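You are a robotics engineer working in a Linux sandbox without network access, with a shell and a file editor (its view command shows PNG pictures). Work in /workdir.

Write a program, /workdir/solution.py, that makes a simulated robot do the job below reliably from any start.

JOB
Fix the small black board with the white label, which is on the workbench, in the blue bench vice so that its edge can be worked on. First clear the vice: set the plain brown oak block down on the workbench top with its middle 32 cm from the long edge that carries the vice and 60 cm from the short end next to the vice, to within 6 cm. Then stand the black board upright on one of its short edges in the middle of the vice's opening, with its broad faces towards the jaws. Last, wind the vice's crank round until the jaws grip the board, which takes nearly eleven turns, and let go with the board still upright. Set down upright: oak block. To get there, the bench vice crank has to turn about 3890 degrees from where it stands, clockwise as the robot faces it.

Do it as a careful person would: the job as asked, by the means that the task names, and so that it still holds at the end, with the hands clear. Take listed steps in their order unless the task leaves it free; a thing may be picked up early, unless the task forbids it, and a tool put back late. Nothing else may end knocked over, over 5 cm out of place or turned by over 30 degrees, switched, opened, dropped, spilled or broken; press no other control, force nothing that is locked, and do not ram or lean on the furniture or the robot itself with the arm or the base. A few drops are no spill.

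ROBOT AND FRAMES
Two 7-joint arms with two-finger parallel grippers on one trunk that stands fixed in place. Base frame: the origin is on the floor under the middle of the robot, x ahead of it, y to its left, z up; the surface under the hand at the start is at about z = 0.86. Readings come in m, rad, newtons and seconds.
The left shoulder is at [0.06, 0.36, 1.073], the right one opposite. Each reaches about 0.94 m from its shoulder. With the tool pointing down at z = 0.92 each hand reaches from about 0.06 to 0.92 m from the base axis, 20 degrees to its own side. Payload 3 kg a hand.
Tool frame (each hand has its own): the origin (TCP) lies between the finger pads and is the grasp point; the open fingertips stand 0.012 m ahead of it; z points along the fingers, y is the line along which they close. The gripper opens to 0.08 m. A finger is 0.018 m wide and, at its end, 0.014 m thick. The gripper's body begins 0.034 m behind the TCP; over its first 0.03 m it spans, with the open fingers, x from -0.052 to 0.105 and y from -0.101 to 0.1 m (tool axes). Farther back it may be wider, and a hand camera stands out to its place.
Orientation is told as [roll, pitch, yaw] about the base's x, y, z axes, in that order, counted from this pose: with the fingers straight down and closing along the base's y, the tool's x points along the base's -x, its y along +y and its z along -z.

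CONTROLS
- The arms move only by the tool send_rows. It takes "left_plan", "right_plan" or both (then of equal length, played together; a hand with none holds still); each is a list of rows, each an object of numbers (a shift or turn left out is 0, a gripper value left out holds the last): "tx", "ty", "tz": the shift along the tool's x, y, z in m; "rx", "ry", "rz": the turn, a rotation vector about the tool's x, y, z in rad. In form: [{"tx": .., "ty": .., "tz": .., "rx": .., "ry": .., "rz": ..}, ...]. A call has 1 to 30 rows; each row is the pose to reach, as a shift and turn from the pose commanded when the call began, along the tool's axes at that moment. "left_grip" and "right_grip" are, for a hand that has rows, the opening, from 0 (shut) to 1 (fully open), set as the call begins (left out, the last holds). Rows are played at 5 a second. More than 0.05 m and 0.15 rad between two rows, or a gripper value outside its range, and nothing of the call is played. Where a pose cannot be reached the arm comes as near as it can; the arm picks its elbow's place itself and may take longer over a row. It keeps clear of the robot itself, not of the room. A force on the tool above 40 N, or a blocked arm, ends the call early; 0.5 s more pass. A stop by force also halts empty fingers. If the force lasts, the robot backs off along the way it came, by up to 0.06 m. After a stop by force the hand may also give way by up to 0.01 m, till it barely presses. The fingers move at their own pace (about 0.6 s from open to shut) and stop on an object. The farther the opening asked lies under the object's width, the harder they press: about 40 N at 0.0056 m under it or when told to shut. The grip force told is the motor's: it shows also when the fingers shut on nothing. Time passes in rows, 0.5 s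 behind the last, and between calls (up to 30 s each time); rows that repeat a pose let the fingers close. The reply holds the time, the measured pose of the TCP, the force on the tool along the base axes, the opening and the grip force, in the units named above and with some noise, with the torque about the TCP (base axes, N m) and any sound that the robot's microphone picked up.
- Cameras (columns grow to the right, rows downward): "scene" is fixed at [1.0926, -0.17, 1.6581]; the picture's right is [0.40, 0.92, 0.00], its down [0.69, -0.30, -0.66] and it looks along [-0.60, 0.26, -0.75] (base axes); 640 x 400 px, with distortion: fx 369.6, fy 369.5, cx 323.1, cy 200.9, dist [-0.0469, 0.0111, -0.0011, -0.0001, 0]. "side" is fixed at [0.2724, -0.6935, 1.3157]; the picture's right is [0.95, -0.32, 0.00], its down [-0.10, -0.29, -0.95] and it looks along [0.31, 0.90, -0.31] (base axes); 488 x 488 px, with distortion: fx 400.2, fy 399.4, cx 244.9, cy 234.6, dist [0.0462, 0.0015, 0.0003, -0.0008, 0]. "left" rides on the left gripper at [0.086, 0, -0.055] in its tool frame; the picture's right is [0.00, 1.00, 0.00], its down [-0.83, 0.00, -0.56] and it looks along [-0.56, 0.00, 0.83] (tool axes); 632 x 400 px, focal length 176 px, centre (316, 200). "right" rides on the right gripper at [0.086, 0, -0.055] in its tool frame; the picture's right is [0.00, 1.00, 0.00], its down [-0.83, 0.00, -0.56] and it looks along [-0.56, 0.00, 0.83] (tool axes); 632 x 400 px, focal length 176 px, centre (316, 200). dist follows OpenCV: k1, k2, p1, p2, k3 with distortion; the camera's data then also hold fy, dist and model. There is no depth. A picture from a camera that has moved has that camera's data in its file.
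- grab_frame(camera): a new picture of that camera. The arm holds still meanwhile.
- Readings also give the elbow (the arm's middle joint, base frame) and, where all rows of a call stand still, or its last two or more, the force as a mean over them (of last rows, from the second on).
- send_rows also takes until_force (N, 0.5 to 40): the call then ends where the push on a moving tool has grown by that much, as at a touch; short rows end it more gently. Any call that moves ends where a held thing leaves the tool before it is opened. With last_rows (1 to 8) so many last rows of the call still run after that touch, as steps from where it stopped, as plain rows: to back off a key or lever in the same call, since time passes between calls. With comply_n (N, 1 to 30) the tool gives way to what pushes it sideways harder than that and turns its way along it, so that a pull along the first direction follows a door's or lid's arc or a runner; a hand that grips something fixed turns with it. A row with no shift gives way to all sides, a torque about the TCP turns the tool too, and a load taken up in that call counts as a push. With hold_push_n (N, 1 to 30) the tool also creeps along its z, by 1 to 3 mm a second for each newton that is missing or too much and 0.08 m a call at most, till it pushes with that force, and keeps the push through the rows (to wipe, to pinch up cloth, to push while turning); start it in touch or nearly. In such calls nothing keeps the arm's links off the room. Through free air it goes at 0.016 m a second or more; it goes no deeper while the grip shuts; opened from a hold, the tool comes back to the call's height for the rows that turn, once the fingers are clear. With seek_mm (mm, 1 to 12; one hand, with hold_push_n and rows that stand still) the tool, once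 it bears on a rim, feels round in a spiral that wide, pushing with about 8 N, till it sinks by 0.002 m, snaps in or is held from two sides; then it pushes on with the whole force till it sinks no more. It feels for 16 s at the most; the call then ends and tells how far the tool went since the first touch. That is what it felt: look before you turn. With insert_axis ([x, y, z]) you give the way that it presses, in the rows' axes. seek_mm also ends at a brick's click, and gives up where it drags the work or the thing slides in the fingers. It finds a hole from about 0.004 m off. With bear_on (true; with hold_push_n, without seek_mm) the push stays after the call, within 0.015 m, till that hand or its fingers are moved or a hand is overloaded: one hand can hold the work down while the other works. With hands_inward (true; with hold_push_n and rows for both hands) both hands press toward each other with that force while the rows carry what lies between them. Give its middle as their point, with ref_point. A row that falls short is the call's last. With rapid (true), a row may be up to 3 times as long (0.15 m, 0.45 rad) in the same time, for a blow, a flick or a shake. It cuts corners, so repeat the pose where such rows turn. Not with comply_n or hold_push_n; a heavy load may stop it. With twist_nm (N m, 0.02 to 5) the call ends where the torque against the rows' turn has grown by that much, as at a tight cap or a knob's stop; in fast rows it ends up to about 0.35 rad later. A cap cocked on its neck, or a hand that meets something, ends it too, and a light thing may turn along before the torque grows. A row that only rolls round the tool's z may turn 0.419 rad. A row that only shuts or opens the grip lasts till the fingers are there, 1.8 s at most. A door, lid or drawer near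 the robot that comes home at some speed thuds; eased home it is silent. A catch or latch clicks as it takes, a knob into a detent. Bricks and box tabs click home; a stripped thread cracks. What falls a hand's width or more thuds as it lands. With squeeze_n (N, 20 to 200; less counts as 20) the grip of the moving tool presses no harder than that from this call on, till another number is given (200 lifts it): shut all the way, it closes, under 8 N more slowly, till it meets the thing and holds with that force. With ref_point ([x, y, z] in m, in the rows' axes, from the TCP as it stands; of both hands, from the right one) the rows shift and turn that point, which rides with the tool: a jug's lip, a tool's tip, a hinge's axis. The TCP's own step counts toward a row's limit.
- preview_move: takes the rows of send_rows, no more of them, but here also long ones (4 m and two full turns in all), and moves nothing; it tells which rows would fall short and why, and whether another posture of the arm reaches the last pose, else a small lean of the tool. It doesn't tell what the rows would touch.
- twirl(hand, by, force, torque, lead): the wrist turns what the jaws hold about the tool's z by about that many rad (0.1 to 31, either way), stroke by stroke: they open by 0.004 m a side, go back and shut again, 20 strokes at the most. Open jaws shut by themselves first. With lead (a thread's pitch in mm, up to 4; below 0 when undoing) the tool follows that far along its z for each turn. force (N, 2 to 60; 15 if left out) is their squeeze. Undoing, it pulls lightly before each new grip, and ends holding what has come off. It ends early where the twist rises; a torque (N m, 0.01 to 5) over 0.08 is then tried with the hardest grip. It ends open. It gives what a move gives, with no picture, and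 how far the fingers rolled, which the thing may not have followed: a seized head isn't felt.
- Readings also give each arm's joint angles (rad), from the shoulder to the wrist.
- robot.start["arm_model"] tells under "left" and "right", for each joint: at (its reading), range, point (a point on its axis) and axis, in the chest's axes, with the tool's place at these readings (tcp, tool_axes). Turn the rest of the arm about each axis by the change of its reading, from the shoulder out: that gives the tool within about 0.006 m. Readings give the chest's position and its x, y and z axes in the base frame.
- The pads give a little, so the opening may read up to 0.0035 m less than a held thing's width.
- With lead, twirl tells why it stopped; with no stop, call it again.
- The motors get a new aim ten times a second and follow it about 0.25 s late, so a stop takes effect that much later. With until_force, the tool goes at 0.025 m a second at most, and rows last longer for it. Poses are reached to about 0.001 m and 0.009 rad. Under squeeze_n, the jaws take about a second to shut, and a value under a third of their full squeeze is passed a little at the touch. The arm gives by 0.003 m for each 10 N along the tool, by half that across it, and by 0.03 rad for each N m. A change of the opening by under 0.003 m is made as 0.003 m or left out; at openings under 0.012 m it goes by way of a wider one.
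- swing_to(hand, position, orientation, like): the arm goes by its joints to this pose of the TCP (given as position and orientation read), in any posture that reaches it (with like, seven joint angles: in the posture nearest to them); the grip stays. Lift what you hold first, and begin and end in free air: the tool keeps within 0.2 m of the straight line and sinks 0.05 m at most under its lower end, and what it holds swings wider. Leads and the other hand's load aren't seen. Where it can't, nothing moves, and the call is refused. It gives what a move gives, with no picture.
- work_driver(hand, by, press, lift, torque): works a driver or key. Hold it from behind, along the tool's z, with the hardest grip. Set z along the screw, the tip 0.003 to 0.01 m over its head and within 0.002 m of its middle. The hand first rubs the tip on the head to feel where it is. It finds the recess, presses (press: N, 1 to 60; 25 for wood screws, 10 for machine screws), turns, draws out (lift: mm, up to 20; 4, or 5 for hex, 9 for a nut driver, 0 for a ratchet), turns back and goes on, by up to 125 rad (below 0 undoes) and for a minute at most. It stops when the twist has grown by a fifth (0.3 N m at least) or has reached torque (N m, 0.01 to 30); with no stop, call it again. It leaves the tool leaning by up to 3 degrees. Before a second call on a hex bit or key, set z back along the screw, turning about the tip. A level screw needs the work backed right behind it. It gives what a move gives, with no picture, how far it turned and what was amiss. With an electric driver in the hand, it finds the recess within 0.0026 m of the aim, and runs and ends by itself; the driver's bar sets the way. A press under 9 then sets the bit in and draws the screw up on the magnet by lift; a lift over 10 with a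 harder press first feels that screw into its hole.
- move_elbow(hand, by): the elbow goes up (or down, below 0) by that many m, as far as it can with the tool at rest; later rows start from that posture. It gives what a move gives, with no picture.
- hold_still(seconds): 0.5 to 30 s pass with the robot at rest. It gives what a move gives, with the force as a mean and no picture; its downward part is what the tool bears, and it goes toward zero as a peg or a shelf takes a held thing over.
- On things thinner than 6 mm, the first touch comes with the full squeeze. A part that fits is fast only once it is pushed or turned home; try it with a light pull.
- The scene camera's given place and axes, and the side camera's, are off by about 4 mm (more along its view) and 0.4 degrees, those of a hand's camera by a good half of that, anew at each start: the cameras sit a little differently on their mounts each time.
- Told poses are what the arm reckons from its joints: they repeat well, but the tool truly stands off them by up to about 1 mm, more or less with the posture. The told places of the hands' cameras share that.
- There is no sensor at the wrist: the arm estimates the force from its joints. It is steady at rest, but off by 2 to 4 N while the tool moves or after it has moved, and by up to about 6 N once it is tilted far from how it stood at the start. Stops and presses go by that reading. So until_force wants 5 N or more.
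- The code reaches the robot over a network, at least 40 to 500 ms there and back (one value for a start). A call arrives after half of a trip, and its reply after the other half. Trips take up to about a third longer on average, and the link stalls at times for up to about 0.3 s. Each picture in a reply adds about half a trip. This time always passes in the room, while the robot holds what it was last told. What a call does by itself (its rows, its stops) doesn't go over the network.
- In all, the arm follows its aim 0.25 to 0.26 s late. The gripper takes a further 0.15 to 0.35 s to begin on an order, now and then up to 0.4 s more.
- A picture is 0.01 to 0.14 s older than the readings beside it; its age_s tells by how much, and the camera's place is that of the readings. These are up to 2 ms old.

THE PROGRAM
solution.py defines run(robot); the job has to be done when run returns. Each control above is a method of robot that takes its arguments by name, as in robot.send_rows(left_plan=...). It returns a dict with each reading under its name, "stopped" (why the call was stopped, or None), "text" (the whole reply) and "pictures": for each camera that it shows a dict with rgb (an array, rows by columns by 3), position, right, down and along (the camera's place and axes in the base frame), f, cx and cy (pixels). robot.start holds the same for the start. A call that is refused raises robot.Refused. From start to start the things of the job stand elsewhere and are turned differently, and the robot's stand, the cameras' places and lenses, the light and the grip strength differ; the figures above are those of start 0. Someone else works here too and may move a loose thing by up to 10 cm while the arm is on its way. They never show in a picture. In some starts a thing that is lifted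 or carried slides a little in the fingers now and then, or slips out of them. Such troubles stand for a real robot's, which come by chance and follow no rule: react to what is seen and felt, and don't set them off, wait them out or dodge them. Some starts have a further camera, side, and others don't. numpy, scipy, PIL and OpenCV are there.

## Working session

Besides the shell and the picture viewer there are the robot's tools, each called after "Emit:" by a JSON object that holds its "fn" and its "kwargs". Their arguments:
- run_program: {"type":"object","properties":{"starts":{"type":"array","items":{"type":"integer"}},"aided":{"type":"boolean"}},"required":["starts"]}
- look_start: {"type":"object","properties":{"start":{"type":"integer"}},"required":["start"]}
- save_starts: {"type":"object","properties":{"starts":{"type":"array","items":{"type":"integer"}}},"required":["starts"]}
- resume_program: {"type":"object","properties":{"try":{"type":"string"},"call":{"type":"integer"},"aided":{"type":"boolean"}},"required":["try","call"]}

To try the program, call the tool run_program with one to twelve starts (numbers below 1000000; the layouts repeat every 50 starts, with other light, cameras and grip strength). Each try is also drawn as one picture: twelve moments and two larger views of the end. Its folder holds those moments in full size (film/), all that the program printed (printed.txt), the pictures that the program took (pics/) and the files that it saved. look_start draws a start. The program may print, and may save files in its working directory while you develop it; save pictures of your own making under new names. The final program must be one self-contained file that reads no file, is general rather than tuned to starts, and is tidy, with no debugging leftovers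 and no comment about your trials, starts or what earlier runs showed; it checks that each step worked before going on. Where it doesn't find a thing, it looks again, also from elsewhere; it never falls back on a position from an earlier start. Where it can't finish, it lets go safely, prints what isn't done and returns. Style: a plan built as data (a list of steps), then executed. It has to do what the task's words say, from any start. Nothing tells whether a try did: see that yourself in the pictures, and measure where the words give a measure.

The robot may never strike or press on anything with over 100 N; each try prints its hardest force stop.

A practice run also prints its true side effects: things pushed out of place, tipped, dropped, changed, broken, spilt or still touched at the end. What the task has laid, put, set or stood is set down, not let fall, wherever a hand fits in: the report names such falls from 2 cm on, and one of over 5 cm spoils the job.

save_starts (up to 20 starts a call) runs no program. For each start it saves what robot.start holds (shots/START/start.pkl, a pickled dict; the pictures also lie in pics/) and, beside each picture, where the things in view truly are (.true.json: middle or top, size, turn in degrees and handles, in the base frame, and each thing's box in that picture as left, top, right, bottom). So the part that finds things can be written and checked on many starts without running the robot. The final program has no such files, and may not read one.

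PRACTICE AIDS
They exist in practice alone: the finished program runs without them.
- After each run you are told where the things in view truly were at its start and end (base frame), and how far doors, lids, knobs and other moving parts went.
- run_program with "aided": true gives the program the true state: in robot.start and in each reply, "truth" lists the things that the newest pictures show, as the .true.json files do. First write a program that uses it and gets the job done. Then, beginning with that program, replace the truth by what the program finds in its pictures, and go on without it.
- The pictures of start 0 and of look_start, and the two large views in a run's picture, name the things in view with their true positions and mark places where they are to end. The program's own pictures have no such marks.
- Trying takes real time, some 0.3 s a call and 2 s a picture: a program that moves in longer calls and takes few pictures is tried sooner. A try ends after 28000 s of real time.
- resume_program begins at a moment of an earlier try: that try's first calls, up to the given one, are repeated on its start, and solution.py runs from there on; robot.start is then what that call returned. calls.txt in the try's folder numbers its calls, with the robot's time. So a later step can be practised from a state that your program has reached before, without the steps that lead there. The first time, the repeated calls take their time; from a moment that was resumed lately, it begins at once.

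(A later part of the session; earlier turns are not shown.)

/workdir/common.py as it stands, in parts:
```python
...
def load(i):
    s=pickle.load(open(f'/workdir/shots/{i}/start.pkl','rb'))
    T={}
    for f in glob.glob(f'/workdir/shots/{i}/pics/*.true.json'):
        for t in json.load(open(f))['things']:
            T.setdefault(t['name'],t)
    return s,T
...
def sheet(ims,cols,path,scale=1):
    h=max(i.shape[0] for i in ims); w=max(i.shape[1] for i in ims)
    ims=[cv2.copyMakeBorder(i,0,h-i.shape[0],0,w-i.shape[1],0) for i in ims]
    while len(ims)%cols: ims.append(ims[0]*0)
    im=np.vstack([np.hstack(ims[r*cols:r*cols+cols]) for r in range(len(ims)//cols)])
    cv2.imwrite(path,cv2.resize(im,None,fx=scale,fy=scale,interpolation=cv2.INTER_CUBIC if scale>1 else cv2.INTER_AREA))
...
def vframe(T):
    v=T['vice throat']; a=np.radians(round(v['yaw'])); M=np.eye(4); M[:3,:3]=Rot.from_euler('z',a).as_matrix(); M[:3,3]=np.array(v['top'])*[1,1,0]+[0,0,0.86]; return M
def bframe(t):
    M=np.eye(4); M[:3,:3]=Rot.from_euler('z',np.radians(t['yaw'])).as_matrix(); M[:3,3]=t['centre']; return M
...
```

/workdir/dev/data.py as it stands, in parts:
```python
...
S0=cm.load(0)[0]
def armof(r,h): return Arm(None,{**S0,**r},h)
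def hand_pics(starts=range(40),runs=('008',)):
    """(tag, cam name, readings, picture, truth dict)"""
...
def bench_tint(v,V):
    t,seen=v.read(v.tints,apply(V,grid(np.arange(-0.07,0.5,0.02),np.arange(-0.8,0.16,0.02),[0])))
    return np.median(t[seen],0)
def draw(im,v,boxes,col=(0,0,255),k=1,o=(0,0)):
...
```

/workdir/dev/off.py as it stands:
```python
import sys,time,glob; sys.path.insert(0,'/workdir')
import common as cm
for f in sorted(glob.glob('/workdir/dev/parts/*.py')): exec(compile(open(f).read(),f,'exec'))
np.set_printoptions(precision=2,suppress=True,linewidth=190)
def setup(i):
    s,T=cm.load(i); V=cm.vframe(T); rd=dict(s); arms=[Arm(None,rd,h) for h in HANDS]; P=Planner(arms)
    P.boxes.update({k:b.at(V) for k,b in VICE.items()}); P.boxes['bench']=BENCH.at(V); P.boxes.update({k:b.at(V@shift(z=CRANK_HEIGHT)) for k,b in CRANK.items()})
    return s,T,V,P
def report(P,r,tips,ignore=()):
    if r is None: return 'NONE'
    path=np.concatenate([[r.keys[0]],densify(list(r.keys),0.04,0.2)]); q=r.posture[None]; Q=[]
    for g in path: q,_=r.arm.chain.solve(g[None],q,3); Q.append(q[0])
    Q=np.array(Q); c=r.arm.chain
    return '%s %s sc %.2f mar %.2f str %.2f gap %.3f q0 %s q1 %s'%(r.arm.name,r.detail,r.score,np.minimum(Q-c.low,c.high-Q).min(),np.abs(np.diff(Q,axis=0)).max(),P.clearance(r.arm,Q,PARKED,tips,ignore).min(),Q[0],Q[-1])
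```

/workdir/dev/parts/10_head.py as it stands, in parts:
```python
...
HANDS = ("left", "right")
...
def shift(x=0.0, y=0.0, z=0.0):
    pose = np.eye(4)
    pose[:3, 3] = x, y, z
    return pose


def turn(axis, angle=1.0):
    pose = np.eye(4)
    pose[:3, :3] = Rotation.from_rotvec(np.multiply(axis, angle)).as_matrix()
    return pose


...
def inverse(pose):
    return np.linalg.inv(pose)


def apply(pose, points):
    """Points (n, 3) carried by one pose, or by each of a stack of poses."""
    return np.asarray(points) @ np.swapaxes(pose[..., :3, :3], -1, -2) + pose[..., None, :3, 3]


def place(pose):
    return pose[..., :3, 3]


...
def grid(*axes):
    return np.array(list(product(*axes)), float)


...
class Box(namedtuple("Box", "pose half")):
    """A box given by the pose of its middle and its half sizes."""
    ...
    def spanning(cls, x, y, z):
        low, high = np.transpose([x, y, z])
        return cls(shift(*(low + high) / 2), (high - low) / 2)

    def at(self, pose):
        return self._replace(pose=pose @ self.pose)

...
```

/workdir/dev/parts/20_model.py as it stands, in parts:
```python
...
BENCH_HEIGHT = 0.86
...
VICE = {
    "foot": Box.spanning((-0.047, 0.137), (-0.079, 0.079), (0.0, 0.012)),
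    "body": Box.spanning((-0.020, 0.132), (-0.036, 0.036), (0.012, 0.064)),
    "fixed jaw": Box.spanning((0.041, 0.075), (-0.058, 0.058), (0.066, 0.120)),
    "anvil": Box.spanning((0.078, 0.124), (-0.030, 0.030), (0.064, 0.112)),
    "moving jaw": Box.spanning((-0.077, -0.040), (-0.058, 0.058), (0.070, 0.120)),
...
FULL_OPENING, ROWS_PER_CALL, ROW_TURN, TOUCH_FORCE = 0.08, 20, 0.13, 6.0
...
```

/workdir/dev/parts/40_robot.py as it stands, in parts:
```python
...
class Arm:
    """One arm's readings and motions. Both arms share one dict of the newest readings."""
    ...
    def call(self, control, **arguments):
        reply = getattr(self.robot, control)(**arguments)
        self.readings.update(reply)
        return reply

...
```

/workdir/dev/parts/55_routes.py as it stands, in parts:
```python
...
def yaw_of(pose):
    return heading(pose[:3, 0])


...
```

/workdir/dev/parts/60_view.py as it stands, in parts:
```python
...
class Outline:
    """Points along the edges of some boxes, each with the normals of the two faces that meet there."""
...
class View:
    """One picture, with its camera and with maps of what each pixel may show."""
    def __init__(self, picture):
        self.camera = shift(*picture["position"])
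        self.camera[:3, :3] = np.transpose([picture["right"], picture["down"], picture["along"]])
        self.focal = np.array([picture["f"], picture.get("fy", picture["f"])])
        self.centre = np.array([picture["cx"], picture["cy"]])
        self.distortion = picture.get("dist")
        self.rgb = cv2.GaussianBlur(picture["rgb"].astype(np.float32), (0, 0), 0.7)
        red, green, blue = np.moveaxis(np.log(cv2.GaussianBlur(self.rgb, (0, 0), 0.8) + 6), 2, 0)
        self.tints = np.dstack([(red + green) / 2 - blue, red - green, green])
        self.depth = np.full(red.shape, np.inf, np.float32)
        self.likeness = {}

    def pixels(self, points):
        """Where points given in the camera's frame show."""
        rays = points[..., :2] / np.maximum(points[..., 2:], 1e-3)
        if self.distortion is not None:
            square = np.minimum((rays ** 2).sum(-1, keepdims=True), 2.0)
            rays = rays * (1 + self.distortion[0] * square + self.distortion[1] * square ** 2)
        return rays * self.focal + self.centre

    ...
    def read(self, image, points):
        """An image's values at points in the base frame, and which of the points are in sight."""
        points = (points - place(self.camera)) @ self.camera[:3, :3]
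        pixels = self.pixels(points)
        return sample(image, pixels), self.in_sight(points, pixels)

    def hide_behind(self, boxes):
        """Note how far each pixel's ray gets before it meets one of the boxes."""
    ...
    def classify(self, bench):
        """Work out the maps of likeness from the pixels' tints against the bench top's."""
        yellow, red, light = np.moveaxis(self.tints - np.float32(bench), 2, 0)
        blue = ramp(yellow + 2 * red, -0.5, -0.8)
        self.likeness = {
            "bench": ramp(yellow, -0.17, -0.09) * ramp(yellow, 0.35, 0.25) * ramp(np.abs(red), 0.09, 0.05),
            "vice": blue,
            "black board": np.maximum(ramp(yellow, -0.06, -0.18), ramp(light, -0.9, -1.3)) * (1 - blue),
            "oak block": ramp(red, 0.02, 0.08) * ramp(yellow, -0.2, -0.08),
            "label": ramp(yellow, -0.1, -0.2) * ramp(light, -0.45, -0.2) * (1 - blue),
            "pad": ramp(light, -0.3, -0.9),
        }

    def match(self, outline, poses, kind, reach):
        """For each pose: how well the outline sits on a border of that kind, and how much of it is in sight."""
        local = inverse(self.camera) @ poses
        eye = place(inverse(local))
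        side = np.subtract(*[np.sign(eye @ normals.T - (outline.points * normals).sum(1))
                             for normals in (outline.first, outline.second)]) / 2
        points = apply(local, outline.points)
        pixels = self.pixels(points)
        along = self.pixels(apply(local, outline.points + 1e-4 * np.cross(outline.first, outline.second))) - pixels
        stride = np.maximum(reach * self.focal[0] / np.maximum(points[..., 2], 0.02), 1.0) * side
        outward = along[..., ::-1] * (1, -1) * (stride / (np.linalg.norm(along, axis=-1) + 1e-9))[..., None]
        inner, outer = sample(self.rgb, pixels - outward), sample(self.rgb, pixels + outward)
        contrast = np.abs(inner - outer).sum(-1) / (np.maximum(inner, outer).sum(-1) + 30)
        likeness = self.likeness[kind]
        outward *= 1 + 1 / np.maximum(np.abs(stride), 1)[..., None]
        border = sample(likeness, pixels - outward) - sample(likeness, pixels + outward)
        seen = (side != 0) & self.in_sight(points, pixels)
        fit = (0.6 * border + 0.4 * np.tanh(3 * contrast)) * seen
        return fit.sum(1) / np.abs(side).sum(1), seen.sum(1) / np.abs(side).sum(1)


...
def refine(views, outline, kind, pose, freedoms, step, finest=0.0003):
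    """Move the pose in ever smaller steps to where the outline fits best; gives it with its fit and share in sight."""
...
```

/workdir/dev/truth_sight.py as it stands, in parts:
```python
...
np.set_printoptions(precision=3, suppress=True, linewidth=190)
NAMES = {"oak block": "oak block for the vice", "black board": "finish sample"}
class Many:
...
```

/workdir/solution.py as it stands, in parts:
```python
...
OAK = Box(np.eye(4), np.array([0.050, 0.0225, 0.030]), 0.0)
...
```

View /workdir/v/a.png

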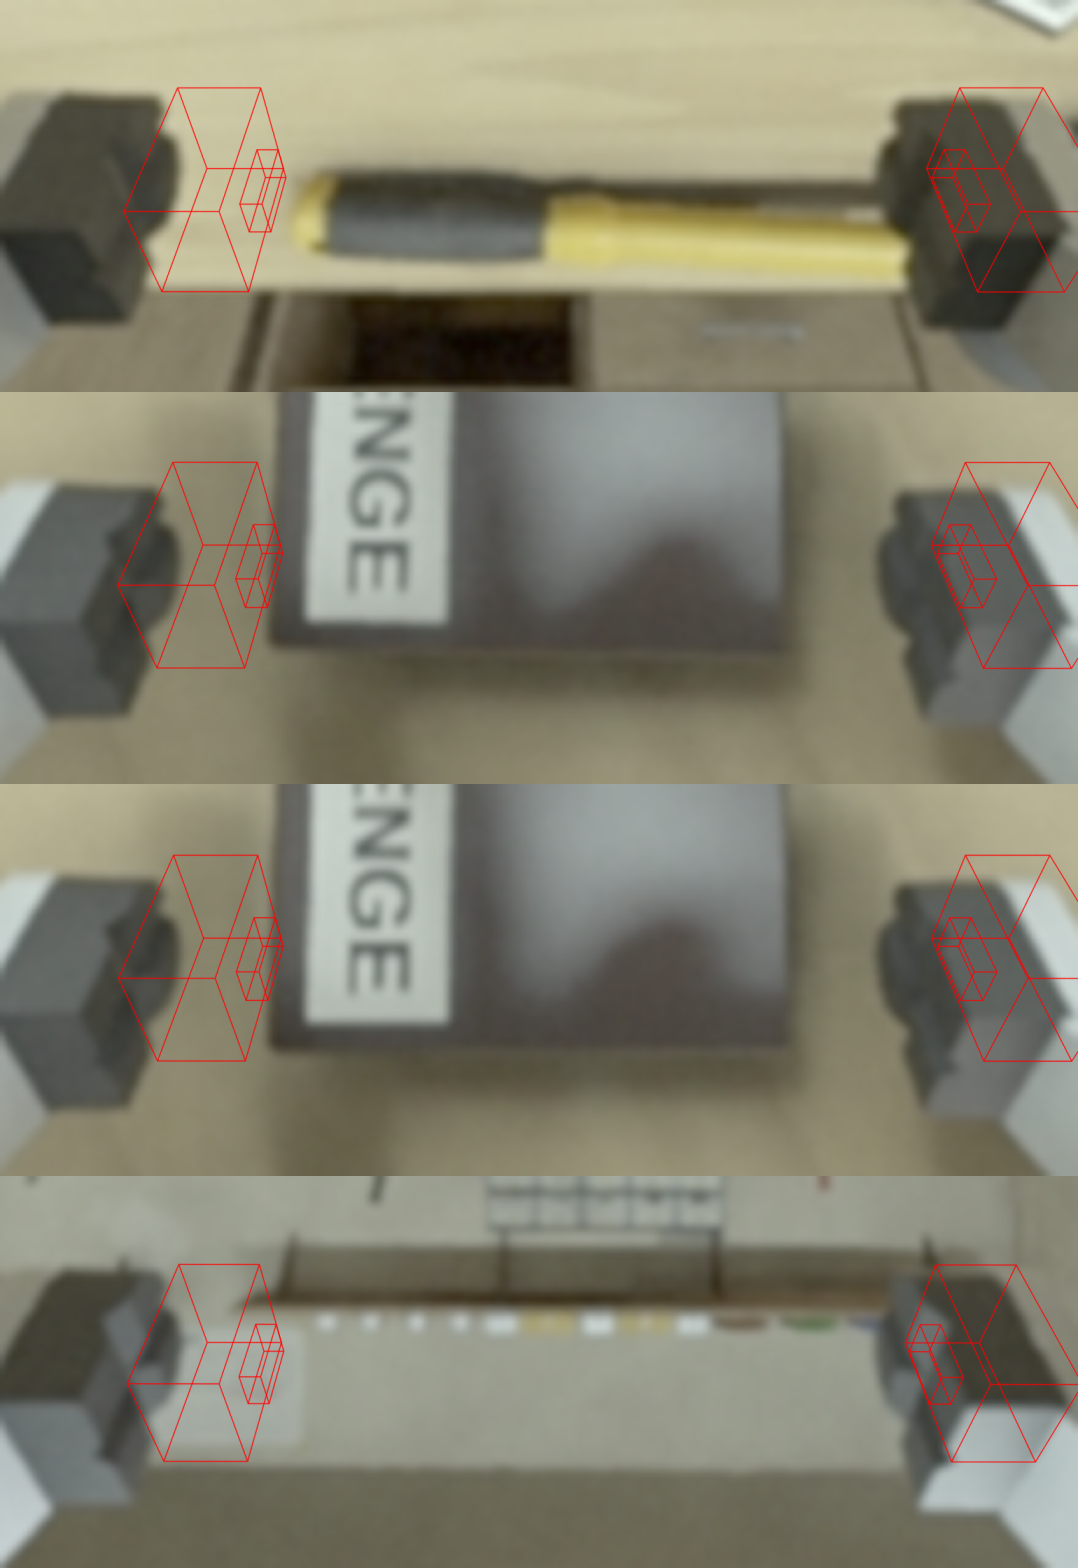

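```bash
cd /workdir && sed -i 's/along\[..., ::-1\] \* (1, -1)/along[..., ::-1] * (-1, 1)/; s/"pad": ramp(light, -0.3, -0.9),/"pad": ramp(light, -0.2, -1.0),/' dev/parts/60_view.py && time python dev/t_pad.py | awk 'NR<=6 || /008_0|008_9|008_14/'
```

```text
145 mean [-3.9   0.    2.85  0.73] sd [2.36 1.65 2.94 0.04] [0.53 0.65 0.69 0.73]
0.7611910866497376 [-9.   8.  42.  52.  -5.  11.  -2.   4.  39.5  0.5  8. ]
145 mean [-3.73 -0.1   2.56  0.77] sd [2.55 1.76 3.09 0.04] [0.56 0.68 0.72 0.76]
0.7651686134388638 [-9.   8.  42.  52.  -5.  11.  -2.   4.  39.5  0.5  8. ]
145 mean [-3.73 -0.1   2.56  0.77] sd [2.55 1.76 3.09 0.04] [0.56 0.68 0.72 0.76]
0.7651686134388638 [-9.   8.  42.  52.  -5.  11.  -2.   4.  39.5  0.5  8. ]
008_0/02_left_view [-5.55 -1.74  1.63  0.7 ]
008_0/03_left_view [-5.92 -2.    1.46  0.6 ]
008_0/04_right_confirm [-7.67  0.55  4.29  0.54]
008_0/05_right_confirm [-6.66  0.91  4.    0.53]
008_0/06_left_confirm [-5.85 -2.29  0.65  0.73]
008_0/07_left_slide_board [-5.92 -2.    1.75  0.66]
008_0/08_right_confirm [-6.57  2.46  4.    0.88]
008_0/09_right_confirm [-6.69  2.43  4.29  0.77]
008_0/13_right_stand_board [-6.66  1.57  4.91  0.59]
008_14/02_right_view [-5.12  1.26  3.2   0.75]
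008_14/03_right_view [-4.35  1.74  4.43  0.68]
008_14/04_right_confirm [-5.63  1.54  4.    0.69]
008_14/05_right_move_oak [-4.91  1.57  3.71  0.69]
008_14/06_right_confirm [-5.2   0.94  4.26  0.72]
008_14/07_right_confirm [-5.37  1.26  4.    0.6 ]
008_14/09_right_confirm [-5.2   1.23  3.83  0.89]
008_14/10_right_confirm [-5.03  1.26  4.74  0.66]
008_14/11_right_slide_board [-4.94  0.8   4.94  0.62]
008_14/12_right_confirm [-5.68  0.97  4.    0.74]
008_14/13_right_confirm [-5.85  1.09  4.    0.63]
008_14/17_right_stand_board [-4.4   2.26  4.29  0.56]
008_9/02_right_view [ 0.49 -2.94 -3.26  0.72]
008_9/03_right_view [-0.17 -2.43 -3.2   0.78]
008_9/04_right_confirm [ 0.   -2.77 -2.72  0.63]
008_9/05_right_move_oak [ 0.22 -2.74 -2.65  0.7 ]
008_9/06_right_confirm [ 0.   -2.   -3.03  0.81]
008_9/07_right_slide_board [ 0.39 -2.26 -2.65  0.83]
008_9/08_right_confirm [-0.55 -2.   -2.    0.75]
008_9/09_right_confirm [-0.48 -1.74 -2.55  0.7 ]
008_9/11_right_confirm [-0.29 -2.29 -2.17  0.78]
008_9/12_right_confirm [-0.55 -2.26 -2.    0.73]
008_9/13_right_confirm [-0.29 -2.   -2.43  0.69]
008_9/17_right_stand_board [ 0.31 -2.97 -3.03  0.54]
real	0m25.648s
user	0m24.809s
sys	0m0.652s
```

View /workdir/v/a.png

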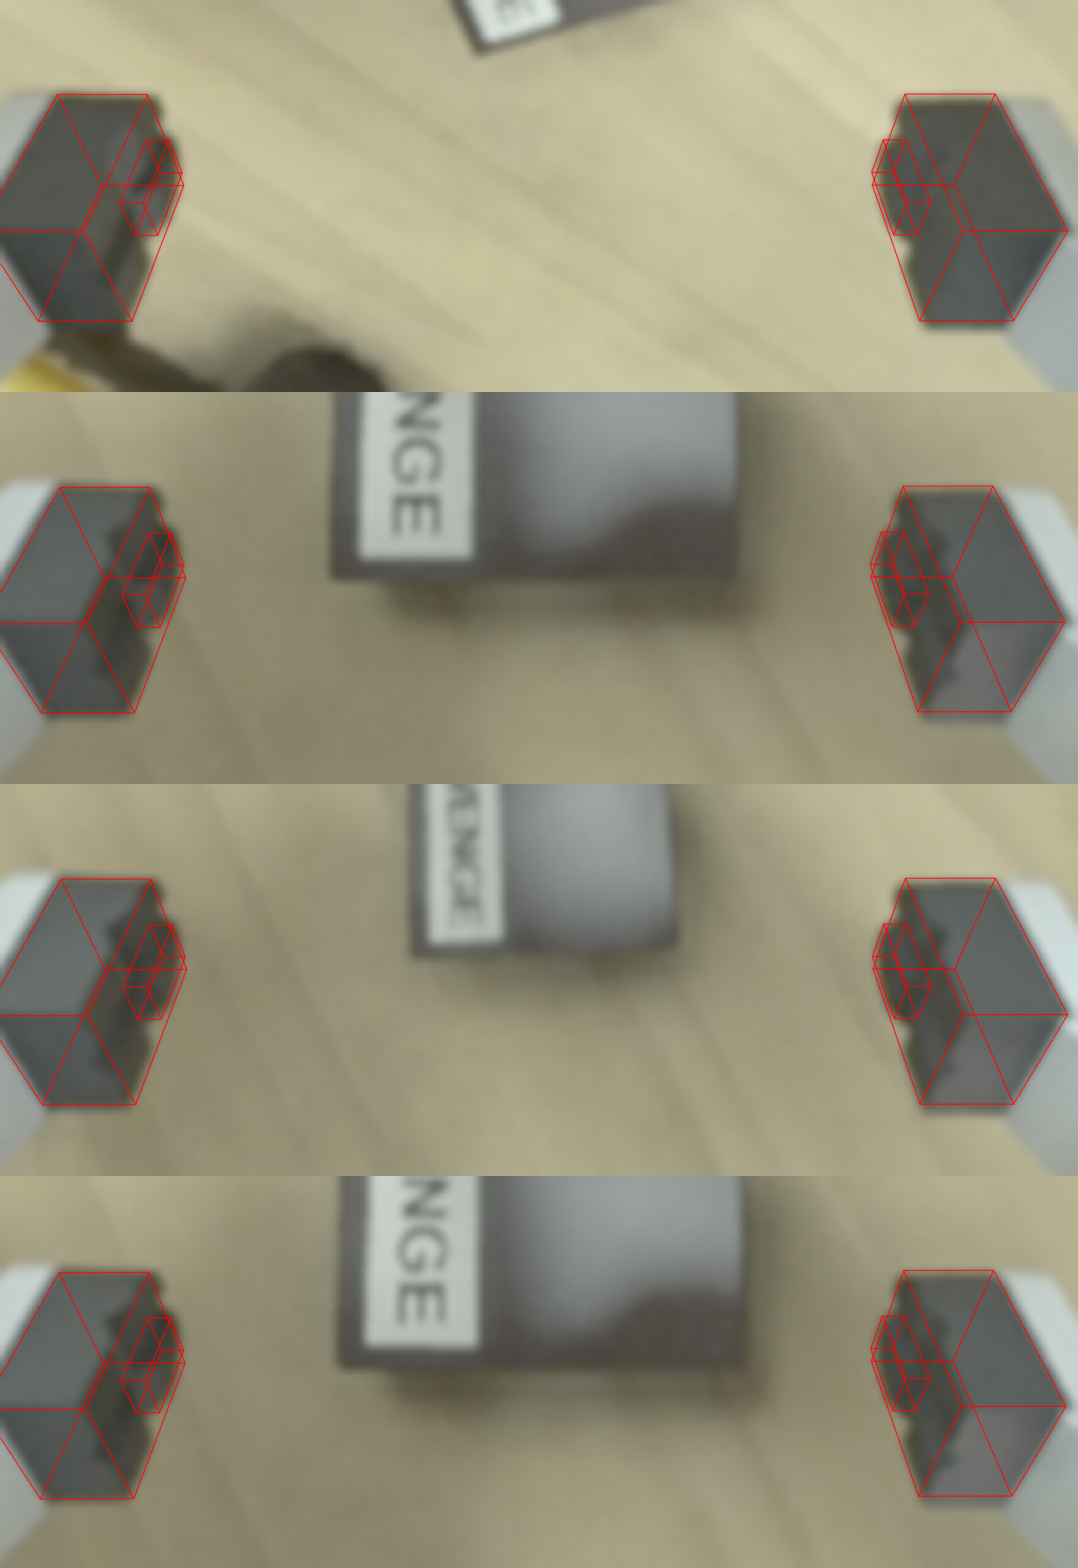

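```bash
cd /workdir && cat > dev/t_pad.py <<'E'
import sys; sys.path.insert(0,'dev')
from data import *
def pads(q):
    return [Box.spanning(x,sorted(np.multiply(s,y)),z) for s in (-1,1) for x,y,z in ((q[0:2],q[2:4],q[4:6]),(q[6:8],(q[8],q[2]),q[9:11]))]
q=np.array([-9,8,40.1,49.7,-5,10.5, -2,4,37.7,0.5,8])/1000
D=[]
for tag,h,r,p,T in hand_pics(runs=()):
    a=armof(r,h)
    v=View(p); v.classify(bench_tint(v,cm.vframe(T))); v.likeness={'pad':v.likeness['pad']}; del v.tints
    D.append([tag,v,a.pose,a.pose])
F=np.eye(6)[:3]
for it in range(4):
    O=Outline(pads(q),0.0015); R=[]
    for d in D:
        d[3],fit,seen=refine([d[1]],O,'pad',d[2],F,0.002,0.0002); R.append([*1000*place(inverse(d[2])@d[3]),fit])
    R=np.array(R); good=R[:,3]>0.5; m=R[good,:3].mean(0)/1000
    print(good.sum(),'mean',R[good].mean(0),'sd',R[good].std(0),np.percentile(R[:,3],[0,10,50,70,90]), np.abs(R[good]).max(0))
    q[[0,1,6,7]]+=m[0]; q[[4,5,9,10]]+=m[2]
    for d in D: d[3]=d[3]@shift(-m[0],0,-m[2])
    G=[d for d,g in zip(D,good) if g]
    def sc(q):
        O=Outline(pads(q),0.0015); return np.mean([d[1].match(O,d[3][None],'pad',0.0003)[0][0] for d in G])
    best=sc(q)
    for st in (0.0005,):
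        for k in range(len(q)):
            for s in (-1,1):
                while True:
                    q2=q.copy(); q2[k]+=s*st; c=sc(q2)
                    if c>best and q2[7]-q2[6]>0.003 and q2[10]-q2[9]>0.003: best,q=c,q2
                    else: break
    print(best,q*1000)
E
time python dev/t_pad.py
```

```text
80 mean [-0.35  0.06  0.34  0.67] sd [2.18 1.63 2.27 0.05] [0.52 0.59 0.68 0.7  0.73] [6.23 4.   5.46 0.76]
0.6716840105790359 [-8.85  7.65 40.1  49.7  -4.66 10.84 -2.35  3.15 37.7   0.84  7.84]
80 mean [-0.1   0.08  0.07  0.67] sd [2.2  1.62 2.29 0.05] [0.53 0.6  0.68 0.71 0.74] [6.4  4.   5.46 0.76]
0.672957167992225 [-8.94  7.56 40.1  49.7  -4.59 10.91 -2.44  3.56 37.7   0.91  7.91]
80 mean [-0.03  0.07  0.    0.67] sd [2.21 1.63 2.28 0.05] [0.53 0.6  0.68 0.7  0.74] [6.66 4.   5.49 0.77]
0.6729241664593036 [-8.97  7.53 40.1  49.7  -4.59 10.91 -2.47  3.53 37.7   0.91  7.91]
80 mean [ 0.    0.08 -0.01  0.67] sd [2.2  1.63 2.28 0.05] [0.53 0.6  0.68 0.7  0.74] [6.4  4.   5.49 0.77]
0.6728002981039195 [-8.97  7.53 40.1  49.7  -4.6  10.9  -2.47  3.53 37.7   0.9   7.9 ]
real	0m18.401s
user	0m18.090s
sys	0m0.305s
```

```bash
cd /workdir && cat >> dev/parts/20_model.py <<'E'
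PADS = [Box.spanning(x, sorted(np.multiply(side, y)), z) for side in (-1, 1) for x, y, z in (
    ((-0.0090, 0.0075), (0.0400, 0.0497), (-0.0046, 0.0109)), ((-0.0025, 0.0035), (0.0377, 0.0400), (0.001, 0.008)))]
PALM = Box.spanning((-0.05, 0.03), (-0.11, 0.11), (-0.10, -0.034))
E
cat > dev/parts/65_sight.py <<'E'


SHIFTS = np.eye(6)[:3]


def level_freedoms(pose, radius):
    """Sliding and turning on a level surface, in the axes of a pose."""
    x, y, z = pose[:3, :3]
    return np.array([[*x, 0, 0, 0], [*y, 0, 0, 0], [0, 0, 0, *z / radius]])


def level_poses(positions, yaws):
    poses = np.array([[turn(Z, yaw)] * len(positions) for yaw in yaws])
    poses[..., :3, 3] = positions
    return poses.reshape(-1, 4, 4)


class Sight:
    """Takes pictures and finds the vice, the bench's edges and the loose things in them."""

    def __init__(self, arms):
        self.arms = {arm.name: arm for arm in arms}
        self.mounts = {name: [] for name in HANDS}
        self.bench_tints = {}
        self.bench_points = grid(np.arange(0.3, 1.0, 0.02), np.arange(-0.7, 0.7, 0.02), [BENCH_HEIGHT])
        self.fixed = []

    def look(self, camera):
        """A new picture from one camera."""
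        return self.admit(camera, self.arms["left"].call("grab_frame", camera=camera)["pictures"][camera])

    def admit(self, camera, picture):
        view = View(picture)
        if arm := self.arms.get(camera):
            fingers = [Box.spanning((-0.013, 0.013), sorted((side * (arm.opening / 2 - 0.003), side * (arm.opening / 2 + 0.022))),
                                    (-0.04, 0.013)) for side in (-1, 1)]
            view.hand = [box.at(arm.pose) for box in (PALM, *fingers)]
        view.hide_behind(view.hand + self.fixed)
        tints, seen = view.read(view.tints, self.bench_points)
        if seen.sum() > 100 or camera not in self.bench_tints:
            tints = tints[seen] if seen.sum() > 100 else view.tints[::4, ::4].reshape(-1, 3)
            warm = tints[tints[:, 0] > np.percentile(tints[:, 0], 80) - 0.15]
            self.bench_tints[camera] = np.median(warm[warm[:, 1] <= np.percentile(warm[:, 1], 70)], 0)
        view.classify(self.bench_tints[camera])
        if arm:
            self.calibrate(arm, view)
        return view

    def calibrate(self, arm, view):
        """Correct a hand camera's told place by where its pictures show the open finger pads."""
        view.hide_behind([])
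        mounts = self.mounts[arm.name]
        if arm.opening > FULL_OPENING - 0.0006:
            pads, fit, _ = refine([view], Outline(PADS, 0.0015), "pad", arm.pose, SHIFTS, 0.002, 0.0002)
            if fit > 0.5:
                mounts.append(place(inverse(arm.pose) @ pads))
        if mounts:
            view.camera[:3, 3] -= arm.pose[:3, :3] @ np.median(mounts, 0)
        view.hide_behind(view.hand + self.fixed)

    def find_vice(self, views):
        """The vice's rough pose, from any pictures that show it."""
        outline = Outline(VICE.values(), 0.03)
        spots = grid(np.arange(0.3, 1.0, 0.02), np.arange(-0.7, 0.7, 0.02), [BENCH_HEIGHT])
        readings = [view.read(view.likeness["vice"], spots + 0.04 * Z) for view in views]
        blue = sum((likeness - 0.5) * seen for likeness, seen in readings)
        poses = level_poses(spots[np.argsort(-blue)[:300]], np.radians(np.arange(-90, 91, 15)))
        fits = sum(view.match(outline, poses, "vice", 0.012)[0] for view in views)
        found = [refine(views, outline, "vice", pose, level_freedoms(pose, 0.1), 0.008, 0.002)
                 for pose in poses[np.argsort(-fits)[:6]]]
        return max(found, key=lambda result: result[1] * result[2])
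E
sed -i 's/        self.likeness = {}$/        self.likeness, self.hand = {}, []/' dev/parts/60_view.py
cat >> dev/data.py <<'E'
def sight_for(r):
    rd={**S0,**r}; return Sight([Arm(None,rd,h) for h in HANDS])
def know(S,V):
    S.bench_points=apply(V,grid(np.arange(-0.07,0.5,0.02),np.arange(-0.8,0.16,0.02),[0])); S.fixed=[b.at(V) for b in VICE.values()]
def err(V,P):
    E=inverse(V)@P; return np.array([*1000*place(E),np.degrees(yaw_of(E))])
E
cat > dev/t_vice.py <<'E'
import sys; sys.path.insert(0,'dev')
from data import *
for i in map(int,sys.argv[1:]) if sys.argv[1:] else range(40):
    s,T=cm.load(i); V=cm.vframe(T); S=sight_for(s); t0=time.time()
    vs={k:S.admit(k,p) for k,p in s['pictures'].items()}
    d=[np.abs(S.bench_tints[k]-bench_tint(v,V))[:2]@[1,2] for k,v in vs.items()]
    P,fit,seen=S.find_vice(list(vs.values())); P2,f2,s2=S.find_vice([v for k,v in vs.items() if k!='side'])
    print(i,np.array(d),err(V,P),'%.2f %.2f'%(fit,seen),'|',err(V,P2),'%.2f %.2f'%(f2,s2),'%.1fs'%(time.time()-t0))
E
time python dev/t_vice.py
```

```text
0 [0.   0.01 0.01 0.01] [-2.    2.    0.    0.33] 0.29 1.00 | [-0.5   1.97  0.    0.33] 0.28 1.00 3.0s
1 [0.02 0.   0.01 0.01] [-2.76 -0.74  0.    0.33] 0.31 0.97 | [-2.76 -0.74  0.    0.33] 0.29 0.97 2.7s
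2 [0.   0.   0.01 0.01] [-3.57  1.46  0.    0.33] 0.31 0.99 | [-2.04  2.05  0.    0.33] 0.31 0.99 2.6s
3 [0.01 0.   0.01 0.01] [-4.05 -0.04  0.    0.33] 0.30 0.97 | [-0.88 -1.12  0.    0.  ] 0.30 0.96 2.7s
4 [0.01 0.   0.01 0.02] [ 4.74 -3.28  0.   -1.83] 0.26 0.98 | [ 4.88 -2.08  0.   -1.65] 0.24 0.97 2.9s
5 [0.   0.   0.01 0.01] [ 2.96 -0.08  0.    1.65] 0.27 0.97 | [-3.5   2.03  0.    0.33] 0.27 0.96 3.3s
6 [0.01 0.   0.01 0.03] [ 4.88 -1.2   0.    0.  ] 0.29 1.00 | [ 5.83 -1.23  0.    0.18] 0.29 1.00 3.0s
7 [0.01 0.   0.03 0.01] [-0.06  0.48  0.   -1.98] 0.32 0.99 | [ 2.76  0.74  0.   -1.32] 0.32 0.99 3.0s
8 [0.   0.   0.01 0.01] [ 0.12 -4.06  0.   -1.32] 0.29 0.96 | [-4.06  3.01  0.    1.1 ] 0.28 0.95 2.8s
9 [0.   0.   0.01 0.04] [-0.54  1.84  0.    0.  ] 0.30 0.88 | [-1.33  1.5   0.    0.  ] 0.32 0.84 2.8s
10 [0.01 0.   0.01 0.01] [-0.88  0.8   0.    0.  ] 0.27 0.97 | [-0.88  0.    0.    0.  ] 0.27 0.96 2.6s
11 [0.01 0.   0.01 0.01] [2. 0. 0. 0.] 0.31 0.96 | [-5.52  1.49  0.    0.33] 0.30 0.96 2.7s
12 [0.01 0.   0.   0.01] [2.8  3.12 0.   0.  ] 0.30 1.00 | [ 2.8   3.31  0.   -0.33] 0.28 1.00 2.9s
13 [0.01 0.   0.02 0.01] [ 1.37 -1.01  0.   -0.33] 0.30 0.99 | [6.73 0.   0.   0.  ] 0.27 0.99 2.9s
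14 [0.01 0.   0.01 0.01] [2.31 0.72 0.   0.55] 0.30 0.85 | [1.41 1.41 0.   0.  ] 0.29 0.80 2.8s
15 [0.02 0.   0.   0.01] [ 2.21 -0.62  0.   -1.65] 0.28 0.99 | [13.75  0.73  0.   -0.33] 0.28 0.99 2.6s
16 [0.   0.   0.01 0.01] [-5.52  0.51  0.   -0.33] 0.30 1.00 | [-0.48 -0.97  0.    0.33] 0.29 1.00 2.6s
17 [0.01 0.   0.01 0.02] [5.32 5.29 0.   3.08] 0.30 0.92 | [6.66 5.81 0.   3.08] 0.30 0.89 2.9s
18 [0.01 0.01 0.02 0.  ] [-0.79  0.73  0.   -1.32] 0.30 1.00 | [-8.48  1.03  0.    0.33] 0.29 1.00 2.6s
19 [0.01 0.   0.01 0.01] [ 0.08 -5.76  0.   -3.3 ] 0.27 0.98 | [-2.74  0.76  0.    0.33] 0.26 0.96 2.8s
20 [0.01 0.   0.02 0.01] [-1.24  0.74  0.    0.33] 0.29 0.99 | [-1.24  0.74  0.    0.33] 0.30 0.98 2.5s
21 [0.03 0.   0.01 0.  ] [-1.41  0.    0.    0.  ] 0.29 0.96 | [ 0.74 -0.57  0.    0.  ] 0.28 0.96 2.8s
22 [0.   0.01 0.01 0.01] [0.81 0.77 0.   1.98] 0.27 0.99 | [ 2.76 -0.74  0.    1.32] 0.26 0.99 2.9s
23 [0.01 0.   0.02 0.01] [-1.98 -0.57  0.    0.  ] 0.32 0.86 | [-3.64 -0.16  0.    0.18] 0.32 0.81 3.0s
24 [0.01 0.   0.01 0.02] [0.17 1.41 0.   0.  ] 0.30 0.97 | [0.74 1.98 0.   0.  ] 0.28 0.96 2.6s
25 [0.   0.01 0.01 0.01] [ 3.92 -0.8   0.    0.  ] 0.30 1.00 | [ 6.03 -1.5   0.   -0.33] 0.30 1.00 2.5s
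26 [0.01 0.   0.01 0.01] [0.08 0.   0.   0.  ] 0.33 0.98 | [-0.5  -0.03  0.    0.33] 0.32 0.97 2.4s
27 [0.   0.   0.   0.01] [ 2.8  -0.08  0.    1.65] 0.29 1.00 | [ 2.8  -0.08  0.    1.65] 0.29 1.00 2.8s
28 [0.   0.01 0.01 0.01] [-0.88  0.    0.    0.  ] 0.32 1.00 | [-0.88  1.12  0.    0.  ] 0.30 1.00 2.5s
29 [0.   0.   0.01 0.05] [-4.02 -0.06  0.    0.  ] 0.28 0.99 | [-3.16 -0.37  0.    0.33] 0.28 0.99 2.8s
30 [0.01 0.01 0.01 0.07] [2.   1.92 0.   0.  ] 0.31 0.98 | [ 1.96  1.95  0.   -0.33] 0.32 0.98 2.4s
31 [0.   0.01 0.01 0.  ] [ 0.08 -2.08  0.   -1.65] 0.31 0.99 | [-4.03  1.02  0.    0.33] 0.29 0.99 2.5s
32 [0.   0.01 0.07 0.01] [-0.47  3.48  0.   -1.32] 0.30 0.96 | [-0.88  2.8   0.    0.  ] 0.29 0.95 2.6s
33 [0.01 0.01 0.01 0.02] [ 6.24 -4.84  0.   -0.33] 0.28 0.99 | [ 4.72 -4.7   0.   -0.33] 0.28 0.99 2.8s
34 [0.   0.   0.01 0.03] [ 1.76 -0.04  0.    0.33] 0.31 1.00 | [-0.04  1.07  0.    0.33] 0.29 1.00 2.3s
35 [0.   0.   0.01 0.01] [ 1.58 -4.49  0.   -2.97] 0.28 1.00 | [ 2.8  -4.88  0.   -3.3 ] 0.27 1.00 2.3s
36 [0.   0.   0.01 0.43] [-1.86 -2.88  0.    2.75] 0.30 0.93 | [-2.8  0.   0.   1.1] 0.29 0.91 2.9s
37 [0.01 0.   0.01 0.01] [-6.28 -0.79  0.    0.  ] 0.33 0.96 | [-1.41  0.    0.    0.  ] 0.30 0.94 2.6s
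38 [0.01 0.   0.01 0.01] [-0.88  2.88  0.   -1.65] 0.28 0.99 | [4.88 0.   0.   0.  ] 0.28 1.00 2.8s
39 [0.01 0.   0.01 0.01] [-0.48 -0.97  0.   -2.97] 0.29 0.99 | [-2.   -5.68  0.    0.  ] 0.28 0.99 3.2s
real	1m49.721s
user	1m59.075s
sys	0m5.642s
```

```bash
cd /workdir && cat > dev/t_vfit.py <<'E'
import sys; sys.path.insert(0,'dev')
from data import *
names=list(VICE); Q={k:np.array([place(b.pose)-b.half,place(b.pose)+b.half]).T for k,b in VICE.items()}
def boxes(Q): return [Box.spanning(*q) for q in Q.values()]
D=[]
for tag,h,r,p,T in hand_pics(starts=range(0,40)):
    V=cm.vframe(T); a=armof(r,h)
    if a.opening<0.079 or np.linalg.norm(p['position']-place(V))>0.5: continue
    S=sight_for(r); know(S,V); o=T['oak block for the vice']
    S.fixed=[b._replace(half=b.half-0.003) for b in S.fixed]+[OAK.at(cm.bframe(o))]
    v=S.admit(h,p)
    seen=v.match(Outline(VICE.values(),0.01),V[None],'vice',0.001)[1][0]
    if seen>0.35: v.likeness={'vice':v.likeness['vice']}; del v.tints; v.depth=v.depth.astype(np.float32); D.append((tag,v,V))
print(len(D),[d[0] for d in D if '/' in d[0]])
def sc(q):
    O=Outline([Box.spanning(*q)],0.006); s=0; n=0
    for _,v,V in D:
        f,se=v.match(O,V[None],'vice',0.0008); s+=f[0]; n+=se[0]
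    return s/n
for k in names:
    q=Q[k]; best=sc(q)
    for st in (0.002,0.001,0.0005):
        for ax,end in ((0,0),(0,1),(1,None),(2,0),(2,1)):
            for s in (-1,1):
                for _ in range(3):
                    q2=q.copy()
                    if end is None: q2[1]+=np.array([-1,1])*s*st
                    else: q2[ax,end]+=s*st
                    c=sc(q2)
                    if c>best and (q2[:,1]-q2[:,0]>0.006).all(): best,q=c,q2
                    else: break
    print(k,'%.2f -> %.2f'%(sc(Q[k]),best),(Q[k]*1000).ravel(),'->',(q*1000).ravel()); Q[k]=q
ims=[]
sel=[d for d in D if '02_' in d[0]][:3]+[d for d in D if '/' not in d[0]][:6:2]
for tag,v,V in sel:
    c=v.pixels(apply(inverse(v.camera)@V,[(0,0,0.06)]))[0].astype(int); o=np.clip(c-[100,110],0,[432,180])
    im=cv2.resize((255*(v.rgb[o[1]:o[1]+220,o[0]:o[0]+200,::-1]/255)**0.6).astype(np.uint8),None,fx=3,fy=3,interpolation=cv2.INTER_CUBIC)
    ims.append(draw(im,v,[b.at(V) for b in boxes(Q)],k=3,o=o))
cm.sheet(ims,3,'v/a.png',1)
E
time python dev/t_vfit.py
```

```text
53 ['008_0/02_left_view', '008_14/02_right_view', '008_14/04_right_confirm', '008_14/09_right_confirm', '008_14/10_right_confirm', '008_14/11_right_slide_board', '008_30/02_left_view', '008_7/02_left_view', '008_7/07_left_slide_board', '008_7/13_right_stand_board', '008_8/02_left_view', '008_8/06_right_confirm', '008_9/02_right_view', '008_9/04_right_confirm', '008_9/17_right_stand_board']
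foot 0.52 -> 0.69 [-47. 137. -79.  79.   0.  12.] -> [-39.  134.5 -78.5  78.5   4.   12. ]
body 0.18 -> 0.34 [-20. 132. -36.  36.  12.  64.] -> [-21.  129.  -26.   26.   14.5  67. ]
fixed jaw 0.27 -> 0.36 [ 41.  75. -58.  58.  66. 120.] -> [ 51.5  71.5 -58.   58.   69.5 119.5]
anvil 0.18 -> 0.62 [ 78. 124. -30.  30.  64. 112.] -> [ 74.5 119.5 -27.5  27.5  65.5 105. ]
moving jaw 0.25 -> 0.58 [-77. -40. -58.  58.  70. 120.] -> [-73.  -44.5 -56.   56.   76.  119.5]
nut 0.24 -> 0.38 [-82. -44. -32.  32.  20.  70.] -> [-76.  -46.5 -29.   29.   27.   69.5]
slide 0.20 -> 0.26 [-115.   41.  -24.   24.   58.   70.] -> [-117.5   40.   -27.5   27.5   50.5   63. ]
end plate 0.44 -> 0.57 [-131. -114.  -30.   30.   10.   72.] -> [-128.  -112.   -28.5   28.5   14.5   72. ]
real	0m22.072s
user	0m34.873s
sys	0m0.717s
```

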